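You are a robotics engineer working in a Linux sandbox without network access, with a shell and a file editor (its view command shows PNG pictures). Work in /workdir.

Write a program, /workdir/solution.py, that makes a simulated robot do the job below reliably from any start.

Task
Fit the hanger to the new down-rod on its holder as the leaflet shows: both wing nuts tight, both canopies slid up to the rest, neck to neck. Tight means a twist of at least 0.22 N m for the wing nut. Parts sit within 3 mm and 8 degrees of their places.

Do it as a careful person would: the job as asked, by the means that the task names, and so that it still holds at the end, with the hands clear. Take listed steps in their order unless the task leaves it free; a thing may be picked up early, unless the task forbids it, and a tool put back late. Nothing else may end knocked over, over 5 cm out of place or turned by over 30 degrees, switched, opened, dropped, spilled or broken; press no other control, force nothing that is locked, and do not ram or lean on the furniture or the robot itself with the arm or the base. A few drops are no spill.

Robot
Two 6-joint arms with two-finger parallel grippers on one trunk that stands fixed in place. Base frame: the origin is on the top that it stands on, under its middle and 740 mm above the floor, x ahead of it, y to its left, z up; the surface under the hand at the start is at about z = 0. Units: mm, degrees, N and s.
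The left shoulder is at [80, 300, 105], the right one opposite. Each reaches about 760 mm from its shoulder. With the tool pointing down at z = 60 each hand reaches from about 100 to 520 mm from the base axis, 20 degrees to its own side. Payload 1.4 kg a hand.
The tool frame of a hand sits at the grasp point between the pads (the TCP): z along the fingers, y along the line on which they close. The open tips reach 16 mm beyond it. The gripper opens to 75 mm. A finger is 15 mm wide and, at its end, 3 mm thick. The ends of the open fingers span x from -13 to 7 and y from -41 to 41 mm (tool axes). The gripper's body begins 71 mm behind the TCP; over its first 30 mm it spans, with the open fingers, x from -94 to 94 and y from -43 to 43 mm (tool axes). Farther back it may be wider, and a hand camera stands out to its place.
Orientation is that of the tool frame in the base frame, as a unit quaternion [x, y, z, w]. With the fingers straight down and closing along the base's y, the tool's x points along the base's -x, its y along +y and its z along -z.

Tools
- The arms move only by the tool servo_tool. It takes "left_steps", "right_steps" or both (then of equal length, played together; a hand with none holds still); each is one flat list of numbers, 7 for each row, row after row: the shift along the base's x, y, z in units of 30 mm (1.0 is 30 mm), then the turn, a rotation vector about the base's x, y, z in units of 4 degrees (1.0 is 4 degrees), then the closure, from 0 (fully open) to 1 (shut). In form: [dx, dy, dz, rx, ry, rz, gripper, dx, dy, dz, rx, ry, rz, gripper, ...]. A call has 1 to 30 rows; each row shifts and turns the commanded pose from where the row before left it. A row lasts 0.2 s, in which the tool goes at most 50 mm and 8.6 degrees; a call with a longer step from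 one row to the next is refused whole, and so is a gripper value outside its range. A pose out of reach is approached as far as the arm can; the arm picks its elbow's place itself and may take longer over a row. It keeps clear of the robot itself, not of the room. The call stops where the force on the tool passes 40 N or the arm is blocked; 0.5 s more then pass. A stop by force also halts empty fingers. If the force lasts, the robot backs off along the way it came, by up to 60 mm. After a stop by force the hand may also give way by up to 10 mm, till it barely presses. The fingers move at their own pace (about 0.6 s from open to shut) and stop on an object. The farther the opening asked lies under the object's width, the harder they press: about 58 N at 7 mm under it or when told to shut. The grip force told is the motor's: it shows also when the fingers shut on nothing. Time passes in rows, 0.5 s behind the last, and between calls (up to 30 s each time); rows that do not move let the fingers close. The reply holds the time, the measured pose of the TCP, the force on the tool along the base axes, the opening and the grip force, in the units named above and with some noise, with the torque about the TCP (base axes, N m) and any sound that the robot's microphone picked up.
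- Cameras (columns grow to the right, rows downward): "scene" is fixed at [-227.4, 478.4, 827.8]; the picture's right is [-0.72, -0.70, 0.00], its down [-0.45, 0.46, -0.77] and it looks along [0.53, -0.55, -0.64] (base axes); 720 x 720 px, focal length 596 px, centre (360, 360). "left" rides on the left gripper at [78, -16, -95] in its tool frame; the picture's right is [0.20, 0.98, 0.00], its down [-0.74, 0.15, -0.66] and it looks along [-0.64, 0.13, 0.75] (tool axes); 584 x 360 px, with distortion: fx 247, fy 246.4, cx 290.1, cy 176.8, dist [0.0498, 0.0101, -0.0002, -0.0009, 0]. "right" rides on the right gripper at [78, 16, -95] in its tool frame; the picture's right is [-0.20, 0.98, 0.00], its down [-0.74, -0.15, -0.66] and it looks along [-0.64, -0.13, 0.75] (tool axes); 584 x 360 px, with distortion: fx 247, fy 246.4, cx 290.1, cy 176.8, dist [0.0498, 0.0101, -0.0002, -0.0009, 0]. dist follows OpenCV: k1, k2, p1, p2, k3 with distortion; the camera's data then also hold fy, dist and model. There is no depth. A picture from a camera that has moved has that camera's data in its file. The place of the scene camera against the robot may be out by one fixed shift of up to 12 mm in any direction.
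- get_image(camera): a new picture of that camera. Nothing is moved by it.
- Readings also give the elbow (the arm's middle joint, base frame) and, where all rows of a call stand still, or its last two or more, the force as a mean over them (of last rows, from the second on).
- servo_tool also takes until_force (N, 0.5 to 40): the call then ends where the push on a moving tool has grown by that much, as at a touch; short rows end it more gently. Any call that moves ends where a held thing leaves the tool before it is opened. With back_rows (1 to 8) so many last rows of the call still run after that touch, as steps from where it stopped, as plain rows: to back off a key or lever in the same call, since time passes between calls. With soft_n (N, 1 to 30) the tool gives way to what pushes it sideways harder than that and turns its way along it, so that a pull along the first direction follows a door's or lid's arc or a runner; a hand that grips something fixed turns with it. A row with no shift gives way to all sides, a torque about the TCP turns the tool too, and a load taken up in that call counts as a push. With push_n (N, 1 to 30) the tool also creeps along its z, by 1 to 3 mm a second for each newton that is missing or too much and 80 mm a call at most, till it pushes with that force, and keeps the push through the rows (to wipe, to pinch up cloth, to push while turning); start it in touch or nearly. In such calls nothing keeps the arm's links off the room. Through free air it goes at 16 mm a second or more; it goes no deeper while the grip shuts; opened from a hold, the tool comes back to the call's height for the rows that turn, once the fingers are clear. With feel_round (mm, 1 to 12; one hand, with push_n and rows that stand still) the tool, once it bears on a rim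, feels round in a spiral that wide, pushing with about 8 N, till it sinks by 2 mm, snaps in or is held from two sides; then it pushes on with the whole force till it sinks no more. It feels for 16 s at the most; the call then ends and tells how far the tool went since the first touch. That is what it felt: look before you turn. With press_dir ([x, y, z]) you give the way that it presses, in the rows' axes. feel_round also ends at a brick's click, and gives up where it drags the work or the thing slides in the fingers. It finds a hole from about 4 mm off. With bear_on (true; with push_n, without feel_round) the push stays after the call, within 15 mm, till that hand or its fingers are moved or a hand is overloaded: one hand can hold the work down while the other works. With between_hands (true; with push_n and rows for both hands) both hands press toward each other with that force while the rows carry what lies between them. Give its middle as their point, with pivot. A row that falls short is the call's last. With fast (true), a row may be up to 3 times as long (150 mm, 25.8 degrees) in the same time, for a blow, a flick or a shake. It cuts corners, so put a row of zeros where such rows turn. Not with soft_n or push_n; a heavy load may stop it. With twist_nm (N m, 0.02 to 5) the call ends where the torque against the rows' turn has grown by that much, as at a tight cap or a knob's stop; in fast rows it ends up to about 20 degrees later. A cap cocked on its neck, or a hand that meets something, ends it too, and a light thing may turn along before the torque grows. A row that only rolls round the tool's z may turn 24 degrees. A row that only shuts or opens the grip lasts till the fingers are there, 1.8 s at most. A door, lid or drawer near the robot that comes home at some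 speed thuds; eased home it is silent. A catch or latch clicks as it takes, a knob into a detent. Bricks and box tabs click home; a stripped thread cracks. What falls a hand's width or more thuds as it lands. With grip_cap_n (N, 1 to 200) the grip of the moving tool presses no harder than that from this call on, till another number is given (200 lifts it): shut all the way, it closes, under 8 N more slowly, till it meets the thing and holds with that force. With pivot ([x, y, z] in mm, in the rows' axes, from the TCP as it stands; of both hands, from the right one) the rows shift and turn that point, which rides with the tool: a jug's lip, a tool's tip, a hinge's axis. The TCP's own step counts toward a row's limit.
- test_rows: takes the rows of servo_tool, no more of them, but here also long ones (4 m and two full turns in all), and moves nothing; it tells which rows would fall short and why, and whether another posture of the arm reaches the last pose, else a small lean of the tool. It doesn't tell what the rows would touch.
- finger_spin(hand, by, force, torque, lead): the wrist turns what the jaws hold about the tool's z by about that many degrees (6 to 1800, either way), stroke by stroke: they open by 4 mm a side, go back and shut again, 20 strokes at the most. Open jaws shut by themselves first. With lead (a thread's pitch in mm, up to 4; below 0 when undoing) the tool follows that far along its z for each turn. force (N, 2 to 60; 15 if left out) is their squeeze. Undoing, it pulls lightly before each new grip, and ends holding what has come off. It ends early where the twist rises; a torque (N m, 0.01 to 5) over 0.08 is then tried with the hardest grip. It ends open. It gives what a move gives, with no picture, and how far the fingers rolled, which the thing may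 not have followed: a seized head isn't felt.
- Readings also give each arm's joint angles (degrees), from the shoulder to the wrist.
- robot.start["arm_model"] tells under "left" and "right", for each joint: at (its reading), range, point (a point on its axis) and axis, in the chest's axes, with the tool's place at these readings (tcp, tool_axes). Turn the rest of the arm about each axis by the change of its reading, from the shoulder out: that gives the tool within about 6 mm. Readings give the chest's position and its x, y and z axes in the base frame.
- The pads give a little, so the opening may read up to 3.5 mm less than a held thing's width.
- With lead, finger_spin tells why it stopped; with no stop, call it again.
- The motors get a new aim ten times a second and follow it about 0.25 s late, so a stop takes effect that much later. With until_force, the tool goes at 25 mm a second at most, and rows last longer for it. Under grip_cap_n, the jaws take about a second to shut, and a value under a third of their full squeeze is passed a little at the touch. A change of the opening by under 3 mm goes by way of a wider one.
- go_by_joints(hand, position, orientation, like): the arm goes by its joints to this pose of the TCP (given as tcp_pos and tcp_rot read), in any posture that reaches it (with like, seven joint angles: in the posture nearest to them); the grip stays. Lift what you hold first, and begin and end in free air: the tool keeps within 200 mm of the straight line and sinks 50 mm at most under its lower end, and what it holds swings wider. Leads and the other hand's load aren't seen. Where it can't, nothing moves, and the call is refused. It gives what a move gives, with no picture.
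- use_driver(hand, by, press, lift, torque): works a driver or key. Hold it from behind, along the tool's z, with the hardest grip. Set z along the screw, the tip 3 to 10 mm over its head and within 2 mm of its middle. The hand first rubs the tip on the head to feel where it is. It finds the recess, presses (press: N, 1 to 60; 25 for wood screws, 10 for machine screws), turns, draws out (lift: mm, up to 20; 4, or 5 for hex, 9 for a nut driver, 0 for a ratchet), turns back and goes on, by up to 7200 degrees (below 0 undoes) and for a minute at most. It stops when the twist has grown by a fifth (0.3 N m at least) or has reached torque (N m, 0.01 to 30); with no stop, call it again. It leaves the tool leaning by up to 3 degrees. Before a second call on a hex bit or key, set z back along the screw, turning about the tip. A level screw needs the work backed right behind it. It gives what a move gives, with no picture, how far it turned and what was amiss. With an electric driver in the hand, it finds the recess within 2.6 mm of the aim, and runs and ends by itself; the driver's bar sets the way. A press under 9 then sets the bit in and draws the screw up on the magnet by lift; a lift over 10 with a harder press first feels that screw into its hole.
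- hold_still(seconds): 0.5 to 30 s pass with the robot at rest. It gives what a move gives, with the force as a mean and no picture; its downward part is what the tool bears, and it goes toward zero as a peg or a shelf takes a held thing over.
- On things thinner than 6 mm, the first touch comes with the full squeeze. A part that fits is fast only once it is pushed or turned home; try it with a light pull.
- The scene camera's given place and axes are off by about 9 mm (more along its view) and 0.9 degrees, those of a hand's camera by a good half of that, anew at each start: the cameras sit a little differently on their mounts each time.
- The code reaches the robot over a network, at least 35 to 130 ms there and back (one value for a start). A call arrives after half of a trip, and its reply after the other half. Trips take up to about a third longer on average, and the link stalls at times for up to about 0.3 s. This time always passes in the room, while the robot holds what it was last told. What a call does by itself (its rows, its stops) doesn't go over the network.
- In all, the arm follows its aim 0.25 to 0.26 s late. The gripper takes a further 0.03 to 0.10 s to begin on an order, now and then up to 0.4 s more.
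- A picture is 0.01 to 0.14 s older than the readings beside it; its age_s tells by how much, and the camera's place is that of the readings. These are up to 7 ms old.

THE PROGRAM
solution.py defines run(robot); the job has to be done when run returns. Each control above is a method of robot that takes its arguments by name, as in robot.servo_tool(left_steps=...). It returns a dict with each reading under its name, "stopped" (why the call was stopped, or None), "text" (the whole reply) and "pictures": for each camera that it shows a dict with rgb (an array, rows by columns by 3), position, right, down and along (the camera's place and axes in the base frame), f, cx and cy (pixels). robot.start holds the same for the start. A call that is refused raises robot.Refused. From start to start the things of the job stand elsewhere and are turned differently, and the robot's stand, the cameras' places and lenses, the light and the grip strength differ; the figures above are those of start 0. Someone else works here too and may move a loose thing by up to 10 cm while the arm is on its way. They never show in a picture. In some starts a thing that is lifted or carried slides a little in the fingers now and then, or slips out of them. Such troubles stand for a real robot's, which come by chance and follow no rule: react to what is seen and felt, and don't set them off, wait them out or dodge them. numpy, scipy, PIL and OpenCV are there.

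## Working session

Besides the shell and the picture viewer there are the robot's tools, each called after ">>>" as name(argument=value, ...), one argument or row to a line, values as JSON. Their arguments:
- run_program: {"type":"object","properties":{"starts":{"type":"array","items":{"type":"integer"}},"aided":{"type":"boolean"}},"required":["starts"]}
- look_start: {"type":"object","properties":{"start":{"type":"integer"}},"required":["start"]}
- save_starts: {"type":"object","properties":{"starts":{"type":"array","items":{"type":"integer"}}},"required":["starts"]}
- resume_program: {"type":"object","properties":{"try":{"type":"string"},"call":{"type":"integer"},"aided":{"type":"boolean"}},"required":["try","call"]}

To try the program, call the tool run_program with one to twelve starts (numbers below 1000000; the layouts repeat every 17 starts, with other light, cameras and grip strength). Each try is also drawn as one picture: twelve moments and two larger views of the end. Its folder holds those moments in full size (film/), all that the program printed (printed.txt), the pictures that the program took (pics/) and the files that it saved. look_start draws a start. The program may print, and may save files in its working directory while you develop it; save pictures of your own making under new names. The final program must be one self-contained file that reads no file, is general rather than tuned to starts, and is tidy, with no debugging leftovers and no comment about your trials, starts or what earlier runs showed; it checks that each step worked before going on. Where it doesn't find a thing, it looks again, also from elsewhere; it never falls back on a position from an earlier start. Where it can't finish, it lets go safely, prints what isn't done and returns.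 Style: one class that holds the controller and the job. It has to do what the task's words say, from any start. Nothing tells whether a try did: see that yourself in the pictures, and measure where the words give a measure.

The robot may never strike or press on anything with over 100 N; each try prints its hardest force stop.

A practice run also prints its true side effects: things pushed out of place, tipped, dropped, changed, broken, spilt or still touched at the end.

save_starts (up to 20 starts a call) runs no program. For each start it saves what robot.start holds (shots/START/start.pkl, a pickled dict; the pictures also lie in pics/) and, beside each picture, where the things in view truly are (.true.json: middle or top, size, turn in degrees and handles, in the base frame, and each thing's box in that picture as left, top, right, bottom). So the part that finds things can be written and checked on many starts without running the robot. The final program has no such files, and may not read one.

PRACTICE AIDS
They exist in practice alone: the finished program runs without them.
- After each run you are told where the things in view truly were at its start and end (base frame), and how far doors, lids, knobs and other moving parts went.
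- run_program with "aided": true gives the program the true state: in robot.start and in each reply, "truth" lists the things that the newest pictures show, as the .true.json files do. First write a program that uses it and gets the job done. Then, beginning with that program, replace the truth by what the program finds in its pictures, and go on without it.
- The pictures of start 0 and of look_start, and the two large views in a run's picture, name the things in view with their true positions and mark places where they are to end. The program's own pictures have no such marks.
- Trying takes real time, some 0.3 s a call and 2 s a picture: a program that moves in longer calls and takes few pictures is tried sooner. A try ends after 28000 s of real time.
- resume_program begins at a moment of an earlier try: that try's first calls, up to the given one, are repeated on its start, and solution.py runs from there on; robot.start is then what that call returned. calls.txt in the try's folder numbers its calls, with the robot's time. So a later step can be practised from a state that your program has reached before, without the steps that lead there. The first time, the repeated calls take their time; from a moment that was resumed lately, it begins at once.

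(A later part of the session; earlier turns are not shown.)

>>> run_program(
  starts=[1190,1191,1192,1193,1194,1196,1197,1199,1203,1204,1205,1206],
)

```text
start 1190: the program ran to its end; ended at 1484 s after 885 calls; force stops 0; side effects: none; picture: runs/028_start1190/film.png
truly, at the start (base frame, mm): hanger bolt middle [467.0, 48.0, 21.0], turned 70.0 degrees; hanger bolt middle [255.0, 270.0, 21.0], turned 145.0 degrees; hanger strap middle [315.0, 15.0, 14.0], turned -77.0 degrees; new down-rod middle [251.0, -219.0, 9.0], turned 81.0 degrees; brass bush middle [555.0, 98.0, 9.0], turned 55.0 degrees; rubber reel middle [579.0, 330.0, 9.0], turned -83.0 degrees; hanger strap middle [355.0, -228.0, 2.0], turned -81.0 degrees; wide washer middle [428.0, 187.0, 9.0], turned -98.0 degrees; wide washer middle [331.0, 155.0, 9.0], turned -66.0 degrees; new canopy middle [438.0, -401.0, 26.0], turned 11.0 degrees; wing nut middle [209.0, 141.0, 9.0], turned -107.0 degrees; wing nut middle [384.0, -72.0, 9.0], turned 161.0 degrees; yellow plug middle [399.0, 342.0, 7.0], turned -90.0 degrees; yellow test lead middle [287.0, 400.0, 3.0]; yellow plug middle [399.0, 458.0, 7.0], turned -90.0 degrees; hanger leaflet middle [606.0, -150.0, 214.0], turned -90.0 degrees
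truly, at the end (base frame, mm): hanger bolt middle [460.0, -50.0, 56.0], turned -96.0 degrees; hanger bolt middle [460.0, 14.0, 56.0], turned -92.0 degrees; hanger strap middle [460.0, -18.0, 63.0], turned -90.0 degrees; new down-rod middle [460.0, -185.0, 53.0], turned -90.0 degrees; rubber reel middle [461.0, 14.0, 52.0], turned -128.0 degrees; hanger strap middle [460.0, -19.0, 42.0], turned 90.0 degrees; wide washer middle [460.0, -50.0, 66.0], turned -173.0 degrees; wide washer middle [460.0, 14.0, 66.0], turned -91.0 degrees; new canopy middle [461.0, -285.0, 52.0], turned 90.0 degrees; new canopy middle [461.0, -232.0, 52.0], turned -90.0 degrees; wing nut middle [460.0, 14.0, 76.0], turned -119.0 degrees; wing nut middle [460.0, -50.0, 76.0], turned 135.0 degrees; hanger leaflet middle [606.0, -150.0, 214.0], turned -90.0 degrees; yellow test lead middle [287.0, 400.0, 3.0]; black plug middle [399.0, 517.0, 7.0], turned -90.0 degrees; yellow plug middle [399.0, 458.0, 7.0], turned -90.0 degrees
Setback with the inner bolt: the bolt is not where it should be.
Setback with the rod: the canopy is not where it should be.
Setback with the rod: the rod is not where it should be.
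The hanger and both canopies are fitted.

start 1191: the program ran to its end; ended at 1415 s after 816 calls; force stops 0; side effects: none; picture: runs/028_start1191/film.png
truly, at the start (base frame, mm): hanger bolt middle [197.0, 239.0, 21.0], turned -169.0 degrees; hanger bolt middle [232.0, 170.0, 21.0], turned -157.0 degrees; hanger strap middle [400.0, 294.0, 2.0], turned -100.0 degrees; new down-rod middle [407.0, -78.0, 9.0], turned 75.0 degrees; brass bush middle [471.0, 369.0, 9.0], turned 97.0 degrees; rubber reel middle [505.0, 566.0, 14.0], turned -43.0 degrees; hanger strap middle [369.0, 150.0, 2.0], turned -113.0 degrees; wide washer middle [351.0, 506.0, 9.0], turned -65.0 degrees; wide washer middle [421.0, 512.0, 9.0], turned -108.0 degrees; new canopy middle [217.0, -195.0, 26.0], turned -67.0 degrees; new canopy middle [332.0, -291.0, 26.0], turned -59.0 degrees; wing nut middle [579.0, 472.0, 9.0], turned -26.0 degrees; wing nut middle [565.0, 407.0, 9.0], turned 25.0 degrees; yellow test lead middle [287.0, 700.0, 3.0]; yellow plug middle [399.0, 642.0, 7.0], turned -90.0 degrees; black plug middle [399.0, 817.0, 7.0], turned -90.0 degrees
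truly, at the end (base frame, mm): hanger bolt middle [460.0, 314.0, 56.0], turned 24.0 degrees; hanger bolt middle [460.0, 250.0, 56.0], turned -157.0 degrees; hanger strap middle [460.0, 282.0, 42.0], turned 89.0 degrees; new down-rod middle [461.0, 115.0, 53.0], turned 90.0 degrees; rubber reel middle [460.0, 313.0, 52.0], turned 145.0 degrees; hanger strap middle [460.0, 282.0, 63.0], turned 90.0 degrees; wide washer middle [460.0, 250.0, 66.0], turned 83.0 degrees; wide washer middle [460.0, 314.0, 66.0], turned 7.0 degrees; new canopy middle [461.0, 69.0, 52.0], turned -90.0 degrees; new canopy middle [461.0, 14.0, 52.0], turned 89.0 degrees; wing nut middle [460.0, 250.0, 76.0], turned -67.0 degrees; wing nut middle [460.0, 314.0, 76.0], turned 91.0 degrees; hanger leaflet middle [606.0, 150.0, 214.0], turned -90.0 degrees
The hanger and both canopies are fitted.

start 1192: the program ran to its end; ended at 1637 s after 925 calls; force stops 0; side effects: none; picture: runs/028_start1192/film.png
truly, at the start (base frame, mm): hanger bolt middle [457.0, 183.0, 21.0], turned -1.0 degrees; hanger bolt middle [387.0, -289.0, 21.0], turned 118.0 degrees; new down-rod middle [354.0, -549.0, 9.0], turned -87.0 degrees; rubber reel middle [405.0, -134.0, 9.0], turned -148.0 degrees; hanger strap middle [303.0, -239.0, 9.0], turned -90.0 degrees; wide washer middle [403.0, 118.0, 9.0], turned -93.0 degrees; wide washer middle [333.0, 48.0, 13.0], turned -60.0 degrees; new canopy middle [409.0, -372.0, 26.0], turned -98.0 degrees; new canopy middle [602.0, -620.0, 26.0], turned 93.0 degrees; wing nut middle [209.0, -96.0, 9.0], turned -168.0 degrees; yellow plug middle [399.0, 242.0, 7.0], turned -90.0 degrees; yellow plug middle [399.0, 358.0, 7.0], turned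 -90.0 degrees; yellow test lead middle [287.0, 300.0, 3.0]; black plug middle [399.0, 417.0, 7.0], turned -90.0 degrees; hanger leaflet middle [606.0, -250.0, 214.0], turned -90.0 degrees
truly, at the end (base frame, mm): hanger bolt middle [460.0, -150.0, 56.0], turned -35.0 degrees; hanger strap middle [460.0, -118.0, 42.0], turned 89.0 degrees; new down-rod middle [460.0, -284.0, 53.0], turned -90.0 degrees; rubber reel middle [460.0, -86.0, 52.0], turned -150.0 degrees; hanger strap middle [461.0, -117.0, 63.0], turned -90.0 degrees; wide washer middle [461.0, -86.0, 66.0], turned 9.0 degrees; wide washer middle [460.0, -149.0, 66.0], turned -114.0 degrees; new canopy middle [461.0, -332.0, 52.0], turned -90.0 degrees; new canopy middle [461.0, -385.0, 52.0], turned 90.0 degrees; wing nut middle [460.0, -86.0, 76.0], turned -56.0 degrees; wing nut middle [460.0, -150.0, 76.0], turned 130.0 degrees; hanger leaflet middle [606.0, -250.0, 214.0], turned -90.0 degrees; yellow test lead middle [287.0, 300.0, 3.0]; black plug middle [399.0, 417.0, 7.0], turned -90.0 degrees; yellow plug middle [399.0, 358.0, 7.0], turned -90.0 degrees; yellow plug middle [399.0, 242.0, 7.0], turned -90.0 degrees
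Setback with the bush: the bush is not where it should be.
Setback with the inner washer: the washer has slipped.
Setback with the outer wing nut: the wing nut is not where it should be.
Setback with the outer wing nut: the arm was stopped on its way.
Setback with the outer wing nut: the wing nut is not where it should be.
The hanger and both canopies are fitted.

start 1193: the program ran to its end; ended at 1594 s after 943 calls; force stops 0; side effects: none; picture: runs/028_start1193/film.png
truly, at the start (base frame, mm): hanger bolt middle [248.0, 262.0, 21.0], turned -30.0 degrees; hanger bolt middle [361.0, 518.0, 29.0], turned 29.0 degrees; hanger strap middle [408.0, 216.0, 2.0], turned -103.0 degrees; new down-rod middle [313.0, -259.0, 9.0], turned -26.0 degrees; brass bush middle [360.0, 303.0, 9.0], turned -158.0 degrees; rubber reel middle [451.0, 482.0, 17.0], turned 80.0 degrees; hanger strap middle [363.0, 79.0, 3.0], turned -61.0 degrees; wide washer middle [379.0, 475.0, 9.0], turned -66.0 degrees; wide washer middle [320.0, 455.0, 9.0], turned -95.0 degrees; new canopy middle [141.0, 11.0, 26.0], turned -98.0 degrees; new canopy middle [594.0, -340.0, 26.0], turned 134.0 degrees; wing nut middle [111.0, 505.0, 9.0], turned 81.0 degrees; yellow test lead middle [287.0, 700.0, 3.0]; yellow plug middle [399.0, 642.0, 7.0], turned -90.0 degrees; black plug middle [399.0, 817.0, 7.0], turned -90.0 degrees
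truly, at the end (base frame, mm): hanger bolt middle [460.0, 250.0, 56.0], turned 144.0 degrees; hanger strap middle [460.0, 283.0, 42.0], turned 89.0 degrees; new down-rod middle [461.0, 115.0, 53.0], turned -90.0 degrees; rubber reel middle [460.0, 315.0, 53.0], turned -159.0 degrees; hanger strap middle [461.0, 282.0, 63.0], turned 90.0 degrees; wide washer middle [460.0, 251.0, 66.0], turned -53.0 degrees; new canopy middle [461.0, 69.0, 52.0], turned -90.0 degrees; new canopy middle [461.0, 15.0, 52.0], turned 89.0 degrees; wing nut middle [460.0, 250.0, 76.0], turned 115.0 degrees; hanger leaflet middle [606.0, 150.0, 214.0], turned -90.0 degrees
Setback with the second canopy: the canopy is not where it should be.
Setback with the second canopy: the hand was stopped.
The hanger and both canopies are fitted.

start 1194: the program ran to its end; ended at 1558 s after 959 calls; force stops 0; side effects: none; picture: runs/028_start1194/film.png
truly, at the start (base frame, mm): hanger bolt middle [222.0, 381.0, 21.0], turned 122.0 degrees; hanger bolt middle [603.0, 511.0, 21.0], turned 138.0 degrees; hanger strap middle [261.0, 225.0, 2.0], turned -88.0 degrees; new down-rod middle [153.0, 13.0, 9.0], turned 117.0 degrees; brass bush middle [449.0, 486.0, 17.0], turned -31.0 degrees; rubber reel middle [414.0, 303.0, 9.0], turned -94.0 degrees; hanger strap middle [386.0, 67.0, 2.0], turned -66.0 degrees; wide washer middle [309.0, 494.0, 9.0], turned -123.0 degrees; wide washer middle [357.0, 512.0, 9.0], turned -88.0 degrees; new canopy middle [362.0, -3.0, 26.0], turned 28.0 degrees; new canopy middle [412.0, -343.0, 26.0], turned 100.0 degrees; wing nut middle [363.0, 583.0, 9.0], turned -101.0 degrees; wing nut middle [401.0, 215.0, 9.0], turned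 92.0 degrees; yellow test lead middle [287.0, 700.0, 3.0]; yellow plug middle [399.0, 642.0, 7.0], turned -90.0 degrees
truly, at the end (base frame, mm): hanger strap middle [460.0, 282.0, 42.0], turned 90.0 degrees; new down-rod middle [461.0, 115.0, 53.0], turned 90.0 degrees; rubber reel middle [460.0, 315.0, 52.0], turned -155.0 degrees; hanger strap middle [460.0, 282.0, 63.0], turned -90.0 degrees; wide washer middle [461.0, 250.0, 66.0], turned -14.0 degrees; wide washer middle [460.0, 314.0, 66.0], turned 99.0 degrees; new canopy middle [461.0, 15.0, 52.0], turned 91.0 degrees; new canopy middle [461.0, 68.0, 52.0], turned -90.0 degrees; wing nut middle [460.0, 250.0, 76.0], turned -67.0 degrees; wing nut middle [460.0, 314.0, 76.0], turned 108.0 degrees; hanger leaflet middle [606.0, 150.0, 214.0], turned -90.0 degrees
Setback with the inner bolt: the bolt does not go onto its place.
The hanger and both canopies are fitted.

start 1196: the program ran to its end; ended at 1393 s after 846 calls; force stops 0; side effects: none; picture: runs/028_start1196/film.png
truly, at the start (base frame, mm): hanger bolt middle [449.0, 437.0, 21.0], turned 110.0 degrees; hanger bolt middle [404.0, 20.0, 5.0], turned -179.0 degrees; hanger strap middle [287.0, 159.0, 2.0], turned -106.0 degrees; new down-rod middle [354.0, -338.0, 9.0], turned 105.0 degrees; brass bush middle [203.0, 320.0, 9.0], turned 87.0 degrees; rubber reel middle [409.0, 186.0, 9.0], turned -136.0 degrees; hanger strap middle [314.0, -44.0, 9.0], turned -84.0 degrees; wide washer middle [337.0, 359.0, 13.0], turned -113.0 degrees; wide washer middle [395.0, 356.0, 9.0], turned -81.0 degrees; new canopy middle [467.0, -118.0, 26.0], turned 97.0 degrees; new canopy middle [111.0, -158.0, 26.0],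 turned -60.0 degrees; wing nut middle [486.0, 58.0, 17.0], turned 178.0 degrees; yellow plug middle [399.0, 492.0, 7.0], turned -90.0 degrees; yellow test lead middle [287.0, 550.0, 3.0]; yellow plug middle [399.0, 608.0, 7.0], turned -90.0 degrees; hanger leaflet middle [606.0, 0.0, 214.0], turned -90.0 degrees
truly, at the end (base frame, mm): hanger strap middle [460.0, 132.0, 42.0], turned 89.0 degrees; new down-rod middle [460.0, -35.0, 53.0], turned -90.0 degrees; rubber reel middle [460.0, 164.0, 52.0], turned 165.0 degrees; hanger strap middle [460.0, 132.0, 63.0], turned -91.0 degrees; wide washer middle [460.0, 100.0, 66.0], turned -27.0 degrees; wide washer middle [460.0, 164.0, 66.0], turned 114.0 degrees; new canopy middle [460.0, -135.0, 52.0], turned 90.0 degrees; new canopy middle [460.0, -82.0, 52.0], turned -90.0 degrees; wing nut middle [460.0, 164.0, 76.0], turned 85.0 degrees; wing nut middle [460.0, 100.0, 76.0], turned -83.0 degrees; hanger leaflet middle [606.0, 0.0, 214.0], turned -90.0 degrees; yellow test lead middle [287.0, 550.0, 3.0]; yellow plug middle [399.0, 492.0, 7.0], turned -90.0 degrees; yellow plug middle [399.0, 608.0, 7.0], turned -90.0 degrees; black plug middle [399.0, 667.0, 7.0], turned -90.0 degrees
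Setback with the inner washer: a place is out of reach.
The hanger and both canopies are fitted.

start 1197: the program ran to its end; ended at 1392 s after 853 calls; force stops 0; side effects: none; picture: runs/028_start1197/film.png
truly, at the start (base frame, mm): hanger bolt middle [570.0, -7.0, 21.0], turned 134.0 degrees; hanger bolt middle [260.0, -219.0, 21.0], turned -129.0 degrees; hanger strap middle [269.0, -356.0, 2.0], turned -81.0 degrees; new down-rod middle [181.0, -676.0, 9.0], turned 61.0 degrees; rubber reel middle [600.0, -108.0, 9.0], turned 96.0 degrees; hanger strap middle [384.0, -519.0, 2.0], turned -72.0 degrees; wide washer middle [385.0, -88.0, 9.0], turned -62.0 degrees; wide washer middle [378.0, -163.0, 9.0], turned -106.0 degrees; new canopy middle [438.0, -694.0, 26.0], turned 129.0 degrees; new canopy middle [342.0, -783.0, 26.0], turned 101.0 degrees; wing nut middle [503.0, 18.0, 9.0], turned -18.0 degrees; wing nut middle [448.0, -128.0, 17.0], turned -70.0 degrees; black plug middle [399.0, 217.0, 7.0], turned -90.0 degrees; yellow plug middle [399.0, 158.0, 7.0], turned -90.0 degrees; hanger leaflet middle [606.0, -450.0, 214.0], turned -90.0 degrees; yellow test lead middle [287.0, 100.0, 3.0]
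truly, at the end (base frame, mm): hanger bolt middle [460.0, -350.0, 56.0], turned 24.0 degrees; hanger bolt middle [460.0, -286.0, 56.0], turned -155.0 degrees; hanger strap middle [460.0, -318.0, 42.0], turned 89.0 degrees; new down-rod middle [461.0, -484.0, 53.0], turned 90.0 degrees; rubber reel middle [460.0, -286.0, 52.0], turned 38.0 degrees; hanger strap middle [461.0, -318.0, 63.0], turned 90.0 degrees; wide washer middle [461.0, -350.0, 66.0], turned 75.0 degrees; wide washer middle [460.0, -285.0, 66.0], turned 33.0 degrees; new canopy middle [461.0, -532.0, 52.0], turned -90.0 degrees; new canopy middle [461.0, -586.0, 52.0], turned 90.0 degrees; wing nut middle [460.0, -286.0, 76.0], turned -61.0 degrees; wing nut middle [460.0, -350.0, 76.0], turned -86.0 degrees; hanger leaflet middle [606.0, -450.0, 214.0], turned -90.0 degrees
Setback with the lower strap: the strap is not where it should be.
Setback with the first canopy: the canopy has slipped.
The hanger and both canopies are fitted.

start 1199: the program ran to its end; ended at 1553 s after 875 calls; force stops 0; side effects: none; picture: runs/028_start1199/film.png
truly, at the start (base frame, mm): hanger bolt middle [522.0, 421.0, 29.0], turned -106.0 degrees; hanger bolt middle [438.0, 448.0, 29.0], turned 37.0 degrees; hanger strap middle [255.0, 202.0, 2.0], turned -73.0 degrees; new down-rod middle [148.0, 100.0, 9.0], turned -104.0 degrees; brass bush middle [330.0, 583.0, 9.0], turned 29.0 degrees; rubber reel middle [394.0, 151.0, 9.0], turned -77.0 degrees; hanger strap middle [369.0, 63.0, 2.0], turned -79.0 degrees; wide washer middle [411.0, 507.0, 9.0], turned -55.0 degrees; wide washer middle [359.0, 441.0, 9.0], turned -71.0 degrees; new canopy middle [393.0, -214.0,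 26.0], turned -108.0 degrees; wing nut middle [495.0, 613.0, 9.0], turned 141.0 degrees; wing nut middle [575.0, 423.0, 9.0], turned 28.0 degrees; yellow test lead middle [287.0, 700.0, 3.0]; yellow plug middle [399.0, 642.0, 7.0], turned -90.0 degrees; yellow plug middle [399.0, 758.0, 7.0], turned -90.0 degrees; black plug middle [399.0, 817.0, 7.0], turned -90.0 degrees
truly, at the end (base frame, mm): hanger bolt middle [460.0, 250.0, 56.0], turned 25.0 degrees; hanger bolt middle [460.0, 314.0, 56.0], turned 24.0 degrees; hanger strap middle [460.0, 282.0, 42.0], turned 89.0 degrees; new down-rod middle [461.0, 115.0, 53.0], turned -90.0 degrees; rubber reel middle [460.0, 314.0, 52.0], turned 153.0 degrees; hanger strap middle [461.0, 282.0, 63.0], turned 90.0 degrees; wide washer middle [461.0, 250.0, 66.0], turned -99.0 degrees; wide washer middle [460.0, 314.0, 66.0], turned 140.0 degrees; new canopy middle [610.0, -96.0, 26.0], turned -180.0 degrees; new canopy middle [461.0, 67.0, 52.0], turned -90.0 degrees; wing nut middle [460.0, 250.0, 76.0], turned 100.0 degrees; wing nut middle [460.0, 314.0, 76.0], turned 108.0 degrees; yellow test lead middle [287.0, 700.0, 3.0]; yellow plug middle [399.0, 642.0, 7.0], turned -90.0 degrees; yellow plug middle [399.0, 758.0, 7.0], turned -90.0 degrees
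Setback with the reel: the reel is not where it should be.
Setback with the second canopy: no way was found to take the canopy.
Setback with the second canopy: no way was found to take the canopy.
Setback with the second canopy: the canopy is not where it should be.
Setback with the second canopy: no way was found to take the canopy.
Setback with the second canopy: no way was found to take the canopy.
Setback with the second canopy: no way was found to take the canopy.
Setback with the second canopy: no way was found to take the canopy.
Setback with the second canopy: no way was found to take the canopy.
Setback with the second canopy: no way was found to take the canopy.
Setback with the second canopy: no way was found to take the canopy.
Setback with the second canopy: no way was found to take the canopy.
Setback with the second canopy: no way was found to take the canopy.
Setback with the second canopy: no way was found to take the canopy.
Setback with the second canopy: no way was found to take the canopy.
Setback with the second canopy: no way was found to take the canopy.
Setback with the second canopy: no way was found to take the canopy.
Setback with the second canopy: no way was found to take the canopy.
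Setback with the second canopy: no way was found to take the canopy.
Setback with the second canopy: no way was found to take the canopy.
Setback with the second canopy: no way was found to take the canopy.
Stopped: the second canopy could not be fitted
Not fitted: the second canopy

start 1203: the program ran to its end; ended at 1324 s after 786 calls; force stops 0; side effects: none; picture: runs/028_start1203/film.png
truly, at the start (base frame, mm): hanger bolt middle [335.0, 592.0, 21.0], turned -154.0 degrees; hanger bolt middle [379.0, 600.0, 21.0], turned 4.0 degrees; hanger strap middle [322.0, 300.0, 14.0], turned -102.0 degrees; new down-rod middle [193.0, -51.0, 9.0], turned -57.0 degrees; rubber reel middle [226.0, 141.0, 9.0], turned 158.0 degrees; hanger strap middle [363.0, 108.0, 2.0], turned -110.0 degrees; wide washer middle [355.0, 493.0, 9.0], turned -122.0 degrees; wide washer middle [420.0, 432.0, 9.0], turned -58.0 degrees; new canopy middle [449.0, -34.0, 26.0], turned 78.0 degrees; new canopy middle [607.0, -209.0, 26.0], turned -9.0 degrees; wing nut middle [214.0, 378.0, 9.0], turned -146.0 degrees; wing nut middle [174.0, 432.0, 9.0], turned -78.0 degrees; yellow test lead middle [287.0, 700.0, 3.0]; yellow plug middle [399.0, 642.0, 7.0], turned -90.0 degrees; yellow plug middle [399.0, 758.0, 7.0], turned -90.0 degrees; black plug middle [399.0, 817.0, 7.0], turned -90.0 degrees
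truly, at the end (base frame, mm): hanger bolt middle [459.0, 250.0, 56.0], turned 144.0 degrees; hanger strap middle [459.0, 281.0, 42.0], turned -90.0 degrees; new down-rod middle [461.0, 115.0, 53.0], turned -89.0 degrees; rubber reel middle [460.0, 313.0, 53.0], turned -53.0 degrees; hanger strap middle [460.0, 282.0, 64.0], turned 90.0 degrees; wide washer middle [459.0, 314.0, 66.0], turned 53.0 degrees; wide washer middle [460.0, 250.0, 66.0], turned -54.0 degrees; new canopy middle [461.0, 15.0, 52.0], turned 89.0 degrees; new canopy middle [461.0, 68.0, 52.0], turned -90.0 degrees; wing nut middle [459.0, 250.0, 76.0], turned -74.0 degrees; wing nut middle [459.0, 314.0, 76.0], turned -121.0 degrees; hanger leaflet middle [606.0, 150.0, 214.0], turned -90.0 degrees
The hanger and both canopies are fitted.

start 1204: the program ran to its end; ended at 1595 s after 1000 calls; force stops 0; side effects: none; picture: runs/028_start1204/film.png
truly, at the start (base frame, mm): hanger bolt middle [611.0, 395.0, 21.0], turned 80.0 degrees; hanger bolt middle [318.0, 497.0, 21.0], turned 156.0 degrees; hanger strap middle [388.0, 91.0, 2.0], turned -101.0 degrees; new down-rod middle [142.0, -35.0, 9.0], turned -94.0 degrees; brass bush middle [464.0, 380.0, 17.0], turned 17.0 degrees; rubber reel middle [456.0, 280.0, 13.0], turned -150.0 degrees; hanger strap middle [305.0, 69.0, 12.0], turned -70.0 degrees; wide washer middle [322.0, 393.0, 9.0], turned -105.0 degrees; wide washer middle [408.0, 367.0, 9.0], turned -71.0 degrees; new canopy middle [251.0, -335.0, 26.0], turned 69.0 degrees; new canopy middle [589.0, -327.0, 26.0], turned -32.0 degrees; wing nut middle [432.0, 413.0, 17.0], turned -3.0 degrees; wing nut middle [465.0, 98.0, 17.0], turned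 -97.0 degrees; yellow plug middle [399.0, 542.0, 7.0], turned -90.0 degrees; hanger leaflet middle [606.0, 47.0, 214.0], turned -90.0 degrees; yellow test lead middle [287.0, 600.0, 3.0]
truly, at the end (base frame, mm): hanger bolt middle [460.0, 150.0, 56.0], turned 24.0 degrees; hanger bolt middle [460.0, 214.0, 56.0], turned -35.0 degrees; hanger strap middle [461.0, 182.0, 63.0], turned 90.0 degrees; new down-rod middle [460.0, 15.0, 53.0], turned -90.0 degrees; rubber reel middle [460.0, 213.0, 52.0], turned -137.0 degrees; hanger strap middle [460.0, 182.0, 42.0], turned 89.0 degrees; wide washer middle [460.0, 214.0, 66.0], turned -97.0 degrees; wide washer middle [460.0, 150.0, 66.0], turned 65.0 degrees; new canopy middle [460.0, -32.0, 52.0], turned -90.0 degrees; new canopy middle [460.0, -85.0, 52.0], turned 88.0 degrees; wing nut middle [460.0, 150.0, 76.0], turned -94.0 degrees; wing nut middle [460.0, 214.0, 76.0], turned -79.0 degrees; hanger leaflet middle [606.0, 47.0, 214.0], turned -90.0 degrees
Setback with the outer washer: the washer is not where it should be.
Setback with the inner washer: the arm was stopped on its way.
Setback with the inner washer: the washer is not where it should be.
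Setback with the inner washer: the washer is not where it should be.
Setback with the second canopy: the canopy does not go onto its place.
The hanger and both canopies are fitted.

start 1205: the program ran to its end; ended at 106 s after 47 calls; force stops 0; side effects: none; picture: runs/028_start1205/film.png
truly, at the start (base frame, mm): hanger bolt middle [154.0, -44.0, 21.0], turned -18.0 degrees; hanger bolt middle [586.0, 107.0, 21.0], turned 93.0 degrees; hanger strap middle [262.0, -162.0, 2.0], turned -99.0 degrees; new down-rod middle [241.0, -495.0, 12.0], turned -180.0 degrees; brass bush middle [508.0, 21.0, 17.0], turned -68.0 degrees; rubber reel middle [633.0, 22.0, 9.0], turned -169.0 degrees; hanger strap middle [351.0, -129.0, 8.0], turned -81.0 degrees; wide washer middle [413.0, 38.0, 9.0], turned -78.0 degrees; wide washer middle [395.0, 83.0, 9.0], turned -91.0 degrees; new canopy middle [426.0, -618.0, 26.0], turned -84.0 degrees; new canopy middle [442.0, -387.0, 26.0], turned 158.0 degrees; wing nut middle [560.0, 57.0, 9.0], turned 50.0 degrees; yellow plug middle [399.0, 242.0, 7.0], turned -90.0 degrees; yellow plug middle [399.0, 358.0, 7.0], turned -90.0 degrees; yellow test lead middle [287.0, 300.0, 3.0]; black plug middle [399.0, 417.0, 7.0], turned -90.0 degrees
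truly, at the end (base frame, mm): hanger bolt middle [154.0, -44.0, 21.0], turned -18.0 degrees; hanger bolt middle [586.0, 107.0, 21.0], turned 93.0 degrees; hanger strap middle [262.0, -162.0, 2.0], turned -99.0 degrees; new down-rod middle [241.0, -495.0, 12.0], turned -180.0 degrees; brass bush middle [508.0, 21.0, 17.0], turned -68.0 degrees; rubber reel middle [633.0, 22.0, 9.0], turned -169.0 degrees; hanger strap middle [351.0, -129.0, 8.0], turned -81.0 degrees; new canopy middle [426.0, -618.0, 26.0], turned -84.0 degrees; new canopy middle [442.0, -387.0, 26.0], turned 158.0 degrees; wing nut middle [560.0, 57.0, 9.0], turned 50.0 degrees; wing nut middle [522.0, 213.0, 9.0], turned 170.0 degrees; yellow test lead middle [287.0, 300.0, 3.0]; yellow plug middle [399.0, 242.0, 7.0], turned -90.0 degrees
Stopped: the holder is not seen
Not fitted: the outer bolt, the inner bolt, the lower strap, the bush, the rod, the reel, the upper strap, the outer washer, the inner washer, the inner wing nut, the outer wing nut, the first canopy, the second canopy

start 1206: the program ran to its end; ended at 1429 s after 839 calls; force stops 0; side effects: none; picture: runs/028_start1206/film.png
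truly, at the start (base frame, mm): hanger bolt middle [507.0, 494.0, 21.0], turned -119.0 degrees; hanger bolt middle [272.0, 237.0, 21.0], turned -38.0 degrees; hanger strap middle [373.0, 197.0, 2.0], turned -69.0 degrees; new down-rod middle [175.0, -161.0, 11.0], turned -19.0 degrees; brass bush middle [470.0, 270.0, 9.0], turned -136.0 degrees; rubber reel middle [560.0, 465.0, 9.0], turned -66.0 degrees; hanger strap middle [386.0, -33.0, 2.0], turned -64.0 degrees; wide washer middle [379.0, 410.0, 9.0], turned -99.0 degrees; wide washer middle [395.0, 359.0, 9.0], turned -106.0 degrees; new canopy middle [415.0, -297.0, 26.0], turned 34.0 degrees; new canopy middle [608.0, -279.0, 26.0], turned -62.0 degrees; wing nut middle [525.0, 312.0, 17.0], turned 12.0 degrees; wing nut middle [242.0, 279.0, 9.0], turned 152.0 degrees; yellow plug middle [399.0, 542.0, 7.0], turned -90.0 degrees; hanger leaflet middle [608.0, 51.0, 214.0], turned -91.0 degrees; yellow test lead middle [287.0, 600.0, 3.0]
truly, at the end (base frame, mm): hanger bolt middle [460.0, 150.0, 56.0], turned -156.0 degrees; hanger bolt middle [460.0, 214.0, 56.0], turned -36.0 degrees; hanger strap middle [460.0, 181.0, 42.0], turned 90.0 degrees; new down-rod middle [461.0, 15.0, 53.0], turned -90.0 degrees; rubber reel middle [461.0, 214.0, 52.0], turned 143.0 degrees; hanger strap middle [460.0, 182.0, 63.0], turned -90.0 degrees; wide washer middle [460.0, 150.0, 66.0], turned 23.0 degrees; wide washer middle [460.0, 214.0, 66.0], turned 38.0 degrees; new canopy middle [461.0, -32.0, 52.0], turned -90.0 degrees; new canopy middle [461.0, -85.0, 52.0], turned 90.0 degrees; wing nut middle [460.0, 214.0, 76.0], turned 108.0 degrees; wing nut middle [460.0, 150.0, 76.0], turned 74.0 degrees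; hanger leaflet middle [608.0, 51.0, 214.0], turned -91.0 degrees; yellow plug middle [399.0, 542.0, 7.0], turned -90.0 degrees
The hanger and both canopies are fitted.
```

```bash
cd /workdir; ls runs/028_start1205/pics | grep png | tr '\n' ' '; cat an/t63.py | head -20; tail -60 runs/028_start1199/calls.txt | cut -c1-110 | awk 'NR%1==0' | tail -50
```

```text
000_left.png 000_right.png 000_scene.png 002_left.png 003_right.png 005_left.png 006_right.png 009_left.png 010_right.png 012_left.png 013_right.png 014_scene.png 018_right.png 021_right.png 024_right.png 026_right.png 030_left.png 033_left.png 036_left.png 039_left.png 042_left.png 045_left.png 048_left.png 050_left.png 053_left.png 057_left.png 060_left.png from common import *
from PIL import Image
def scene(f):
    j=json.load(open(f[:-4]+'.json')); j['rgb']=np.array(Image.open(f).convert('RGB'))
    return Record(rgb=j['rgb'],lens=lens_of(j),camera=camera_of(j),hidden=None,fields={})
if __name__=='__main__':
  ims=[]
  for f in sorted(glob.glob('/workdir/runs/024_start853/pics/*scene.png')):
    v=scene(f); t=time.time(); r=find_bench(v); print(f[-13:],r.share,r.support,r.total,r.frame[:3,3],origin(853) if 0 else '',time.time()-t)
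    ims.append(draw(v,[outline(v,BENCH_MESH,r.frame,spacing=4),outline(v,BENCH_MESH,pose((460,314,0)),spacing=4)],1))
  cv2.imwrite('/workdir/tmp/a.png',grid(ims[-2:],2))
826 1416.8 s get_image
827 1420.3 s servo_tool
828 1420.3 s get_image
829 1427.3 s servo_tool
830 1428.1 s servo_tool
831 1428.1 s get_image
832 1430.9 s servo_tool
833 1430.9 s get_image
834 1435.3 s servo_tool
835 1435.3 s get_image
836 1441.2 s servo_tool
837 1441.3 s get_image
838 1447.4 s servo_tool
839 1447.4 s get_image
840 1451.1 s servo_tool
841 1451.2 s get_image
842 1455.7 s servo_tool
843 1455.7 s get_image
844 1461.2 s servo_tool
845 1461.2 s get_image
846 1466.9 s servo_tool
847 1467.0 s get_image
848 1472.2 s servo_tool
849 1473.1 s servo_tool
850 1473.2 s get_image
851 1477.7 s servo_tool
852 1477.7 s get_image
853 1480.6 s servo_tool
854 1480.7 s get_image
855 1483.6 s servo_tool
856 1483.6 s get_image
857 1486.7 s servo_tool
858 1486.8 s get_image
859 1489.7 s servo_tool
860 1489.8 s get_image
861 1492.7 s servo_tool
862 1492.7 s get_image
863 1496.0 s servo_tool
864 1496.1 s get_image
865 1500.4 s servo_tool
866 1500.5 s get_image
867 1505.5 s servo_tool
868 1505.6 s get_image
869 1508.8 s servo_tool
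870 1508.8 s get_image
871 1512.0 s servo_tool
872 1512.1 s get_image
873 1518.6 s servo_tool
874 1518.7 s get_image
875 1552.6 s servo_tool
```

View /workdir/runs/028_start1205/film.png

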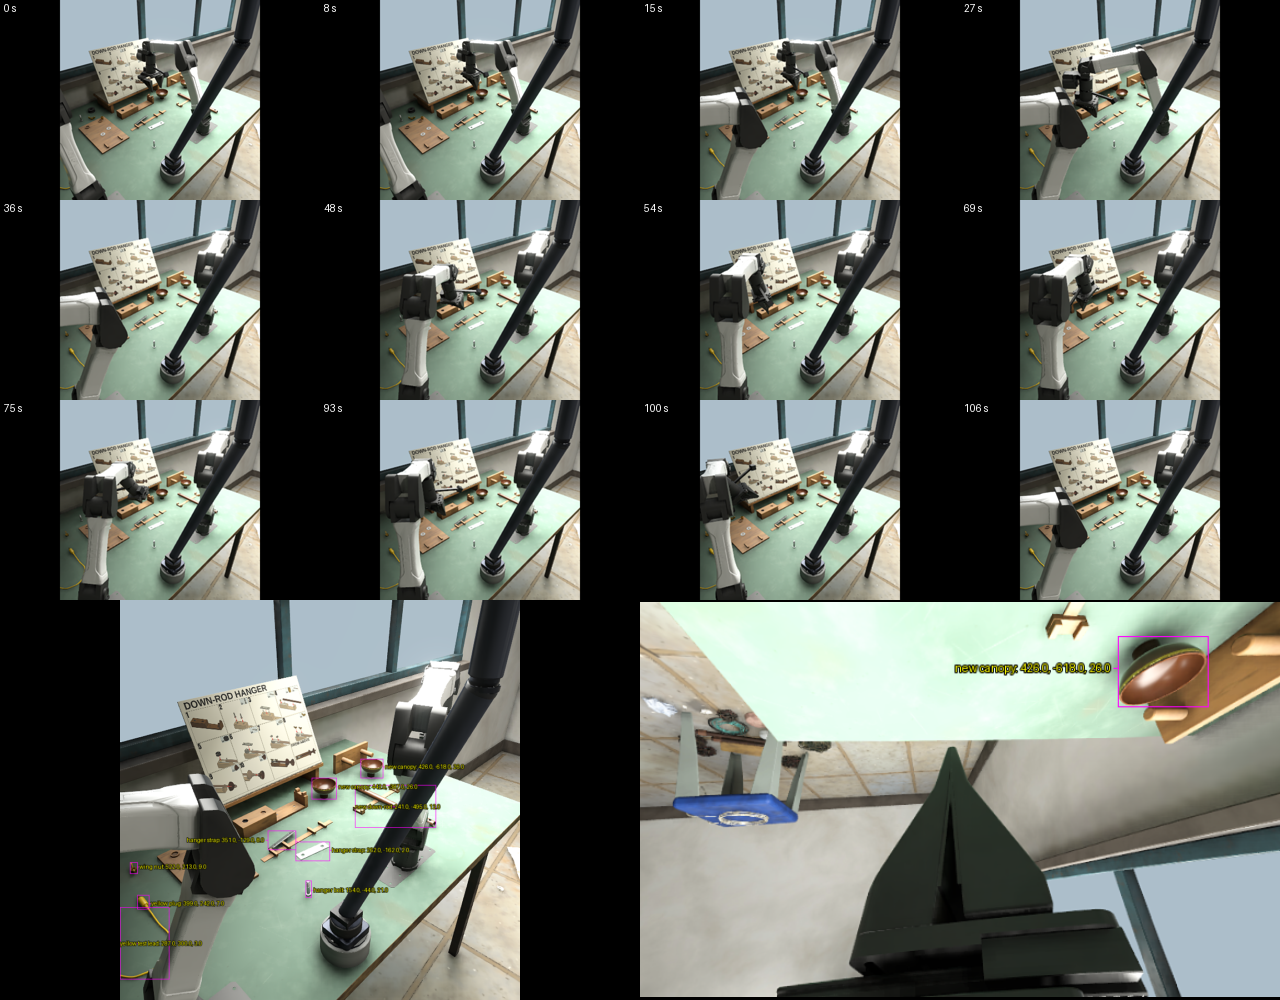

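```bash
cd /workdir; ls; ls runs | tail -15; cat runs/028_start1205/printed.txt | head -20; ls runs/028_start1205/pics | head -60
```

```text
__pycache__
an
build.py
chk.py
dev.py
drive.py
fake.py
final.py
final_028.py
final_solution.py
kin.py
lg.py
lib.py
nutx.py
pics
probe.py
reorder.py
resume.txt
runs
setm.py
shots
sol_stack.py
solution.py
src
src_021
src_022
src_023
src_024
src_024pre
src_025
src_028
start0
tm.py
tmp
vis.py
025_start1036
026_start1023
027_start1023
028_start1190
028_start1191
028_start1192
028_start1193
028_start1194
028_start1196
028_start1197
028_start1199
028_start1203
028_start1204
028_start1205
028_start1206
Stopped: the holder is not seen
Not fitted: the outer bolt, the inner bolt, the lower strap, the bush, the rod, the reel, the upper strap, the outer washer, the inner washer, the inner wing nut, the outer wing nut, the first canopy, the second canopy
000_left.json
000_left.png
000_right.json
000_right.png
000_scene.json
000_scene.png
002_left.json
002_left.png
003_right.json
003_right.png
005_left.json
005_left.png
006_right.json
006_right.png
009_left.json
009_left.png
010_right.json
010_right.png
012_left.json
012_left.png
013_right.json
013_right.png
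014_scene.json
014_scene.png
018_right.json
018_right.png
021_right.json
021_right.png
024_right.json
024_right.png
026_right.json
026_right.png
030_left.json
030_left.png
033_left.json
033_left.png
036_left.json
036_left.png
039_left.json
039_left.png
042_left.json
042_left.png
045_left.json
045_left.png
048_left.json
048_left.png
050_left.json
050_left.png
053_left.json
053_left.png
057_left.json
057_left.png
060_left.json
060_left.png
```

```bash
cd /workdir; for n in find_mount place_camera calibrate find_stand anchor get_ready; do sed -n "/def $n(/,/^\$/p" src/e_job.py; done
```

```text
    def find_mount(self, arm, views):
        """Where the camera sits on the gripper and how it blurs, from the fingers in views at several openings."""
        def rim(line):
            return (line.materials[:, 0] != line.materials[:, 1]) & (line.points[:, 2] > -45)

    def place_camera(self, arm, view):
        """Set the view's camera from the readings, and improve it and the arm's errors from the bench's edges."""
        camera = view.camera = self.tool(arm) @ arm.mount
        centre = pose(camera[:3, 3])
        slopes = -self.camera_slopes(arm, camera[:3, 3])
        mesh, around = placed(BENCH_MESH, inverse(centre)), self.scenery(bench=False)
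        more = np.zeros(len(self.errors))
        more[arm.index] = 0.3 * ERROR_SIZES
        best = None
        for doubt in (self.doubt, self.doubt + np.diag(more ** 2)):
            spread = root_of(slopes @ doubt @ slopes.T + VIEW_NOISE ** 2)
            found = fit_bench(view, mesh, centre, spread, around)
            needed = max(np.interp(found.loose, (1.5, 5), (0.45, 0.6)), best[0].share + 0.1 if best else 0)
            if found.share > needed and found.support > np.interp(found.loose, (1.5, 8), (20, 110)):
                best = found, slopes, spread, doubt
            if found.loose > 8 or found.share > 0.58 or found.total < 200:
                break
        view.anchored = best is not None
        view.found = best[0] if best else found  #dev
        if best:
            self.absorb(*best)
            view.camera = nudged(camera, -best[2] @ best[0].errors)
        view.tool = view.camera @ inverse(arm.mount)
        view.fields.clear()
        return view

    def calibrate(self):
        """Find the cameras' true mounts from pictures of the fingers at several openings."""
        views = {hand: [] for hand in HANDS}
        for closure in (0.0, 0.5, 0.8, 1.0):
            rows = [0.0] * 6 + [closure]
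            self.note(self.robot.servo_tool(left_steps=rows * 3, right_steps=rows * 3))
            for hand, arm in self.arms.items():
                arm.closure = closure
                views[hand].append(self.picture(arm))
                views[hand][-1].hidden = None
        for hand, arm in self.arms.items():
            self.find_mount(arm, views[hand])

    def find_stand(self):
        """Where the robot stands at the bench, roughly, from the scene camera; arms that hide the bench are parked."""
        best = 0
        for arm in (None, *self.arms.values()):
            with suppress(Trouble):
                if arm:
                    self.park(arm)
            picture = self.robot.get_image(camera="scene")["pictures"]["scene"]
            found = find_bench(Record(rgb=picture["rgb"], lens=lens_of(picture), camera=camera_of(picture),
                                      hidden=None, fields={}))
            self.say("scene", found.share, inverse(found.frame)[:2, 3])  #dev
            if found.share > best:
                best, stand = found.share, inverse(found.frame)
                self.errors[:3] = *stand[:2, 3], heading(stand[:3, 0])
            if best > 0.35:
                break

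    def anchor(self, arm):
        """Learn the arm's errors from views of the wooden fixtures from several sides."""
        edges = BENCH_MESH.edges[BENCH_MESH.edges[..., 2].min(1) > 1]
        lengths = np.linalg.norm(edges[:, 1] - edges[:, 0], axis=1)
        edges = edges[self.chance.choice(len(edges), 300, p=lengths / lengths.sum())]
        marks = edges[:, 0] + self.chance.uniform(size=(300, 1)) * (edges[:, 1] - edges[:, 0]) + Z
        self.set_jaws(arm, 0)
        view, views, tried = self.picture(arm), [], []
        for _ in range(10):
            tool, _ = self.best_lookout(arm, view, marks, np.ones(len(marks)), tried)
            for view in [] if tool is None else self.try_look(arm, tool):
                tried.append(view.camera[:3, 2])
                views += [view] * view.anchored
            if len(views) == 3:
                return views
        raise Trouble("the holder is not seen")

    def get_ready(self):
        """Learn where the robot, its cameras and the parts are."""
        self.calibrate()
        self.find_stand()
        views = []
        for arm in list(self.arms.values())[::-1]:
            self.park(self.other(arm))
            views += self.anchor(arm)
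        self.find_parts(views)
```

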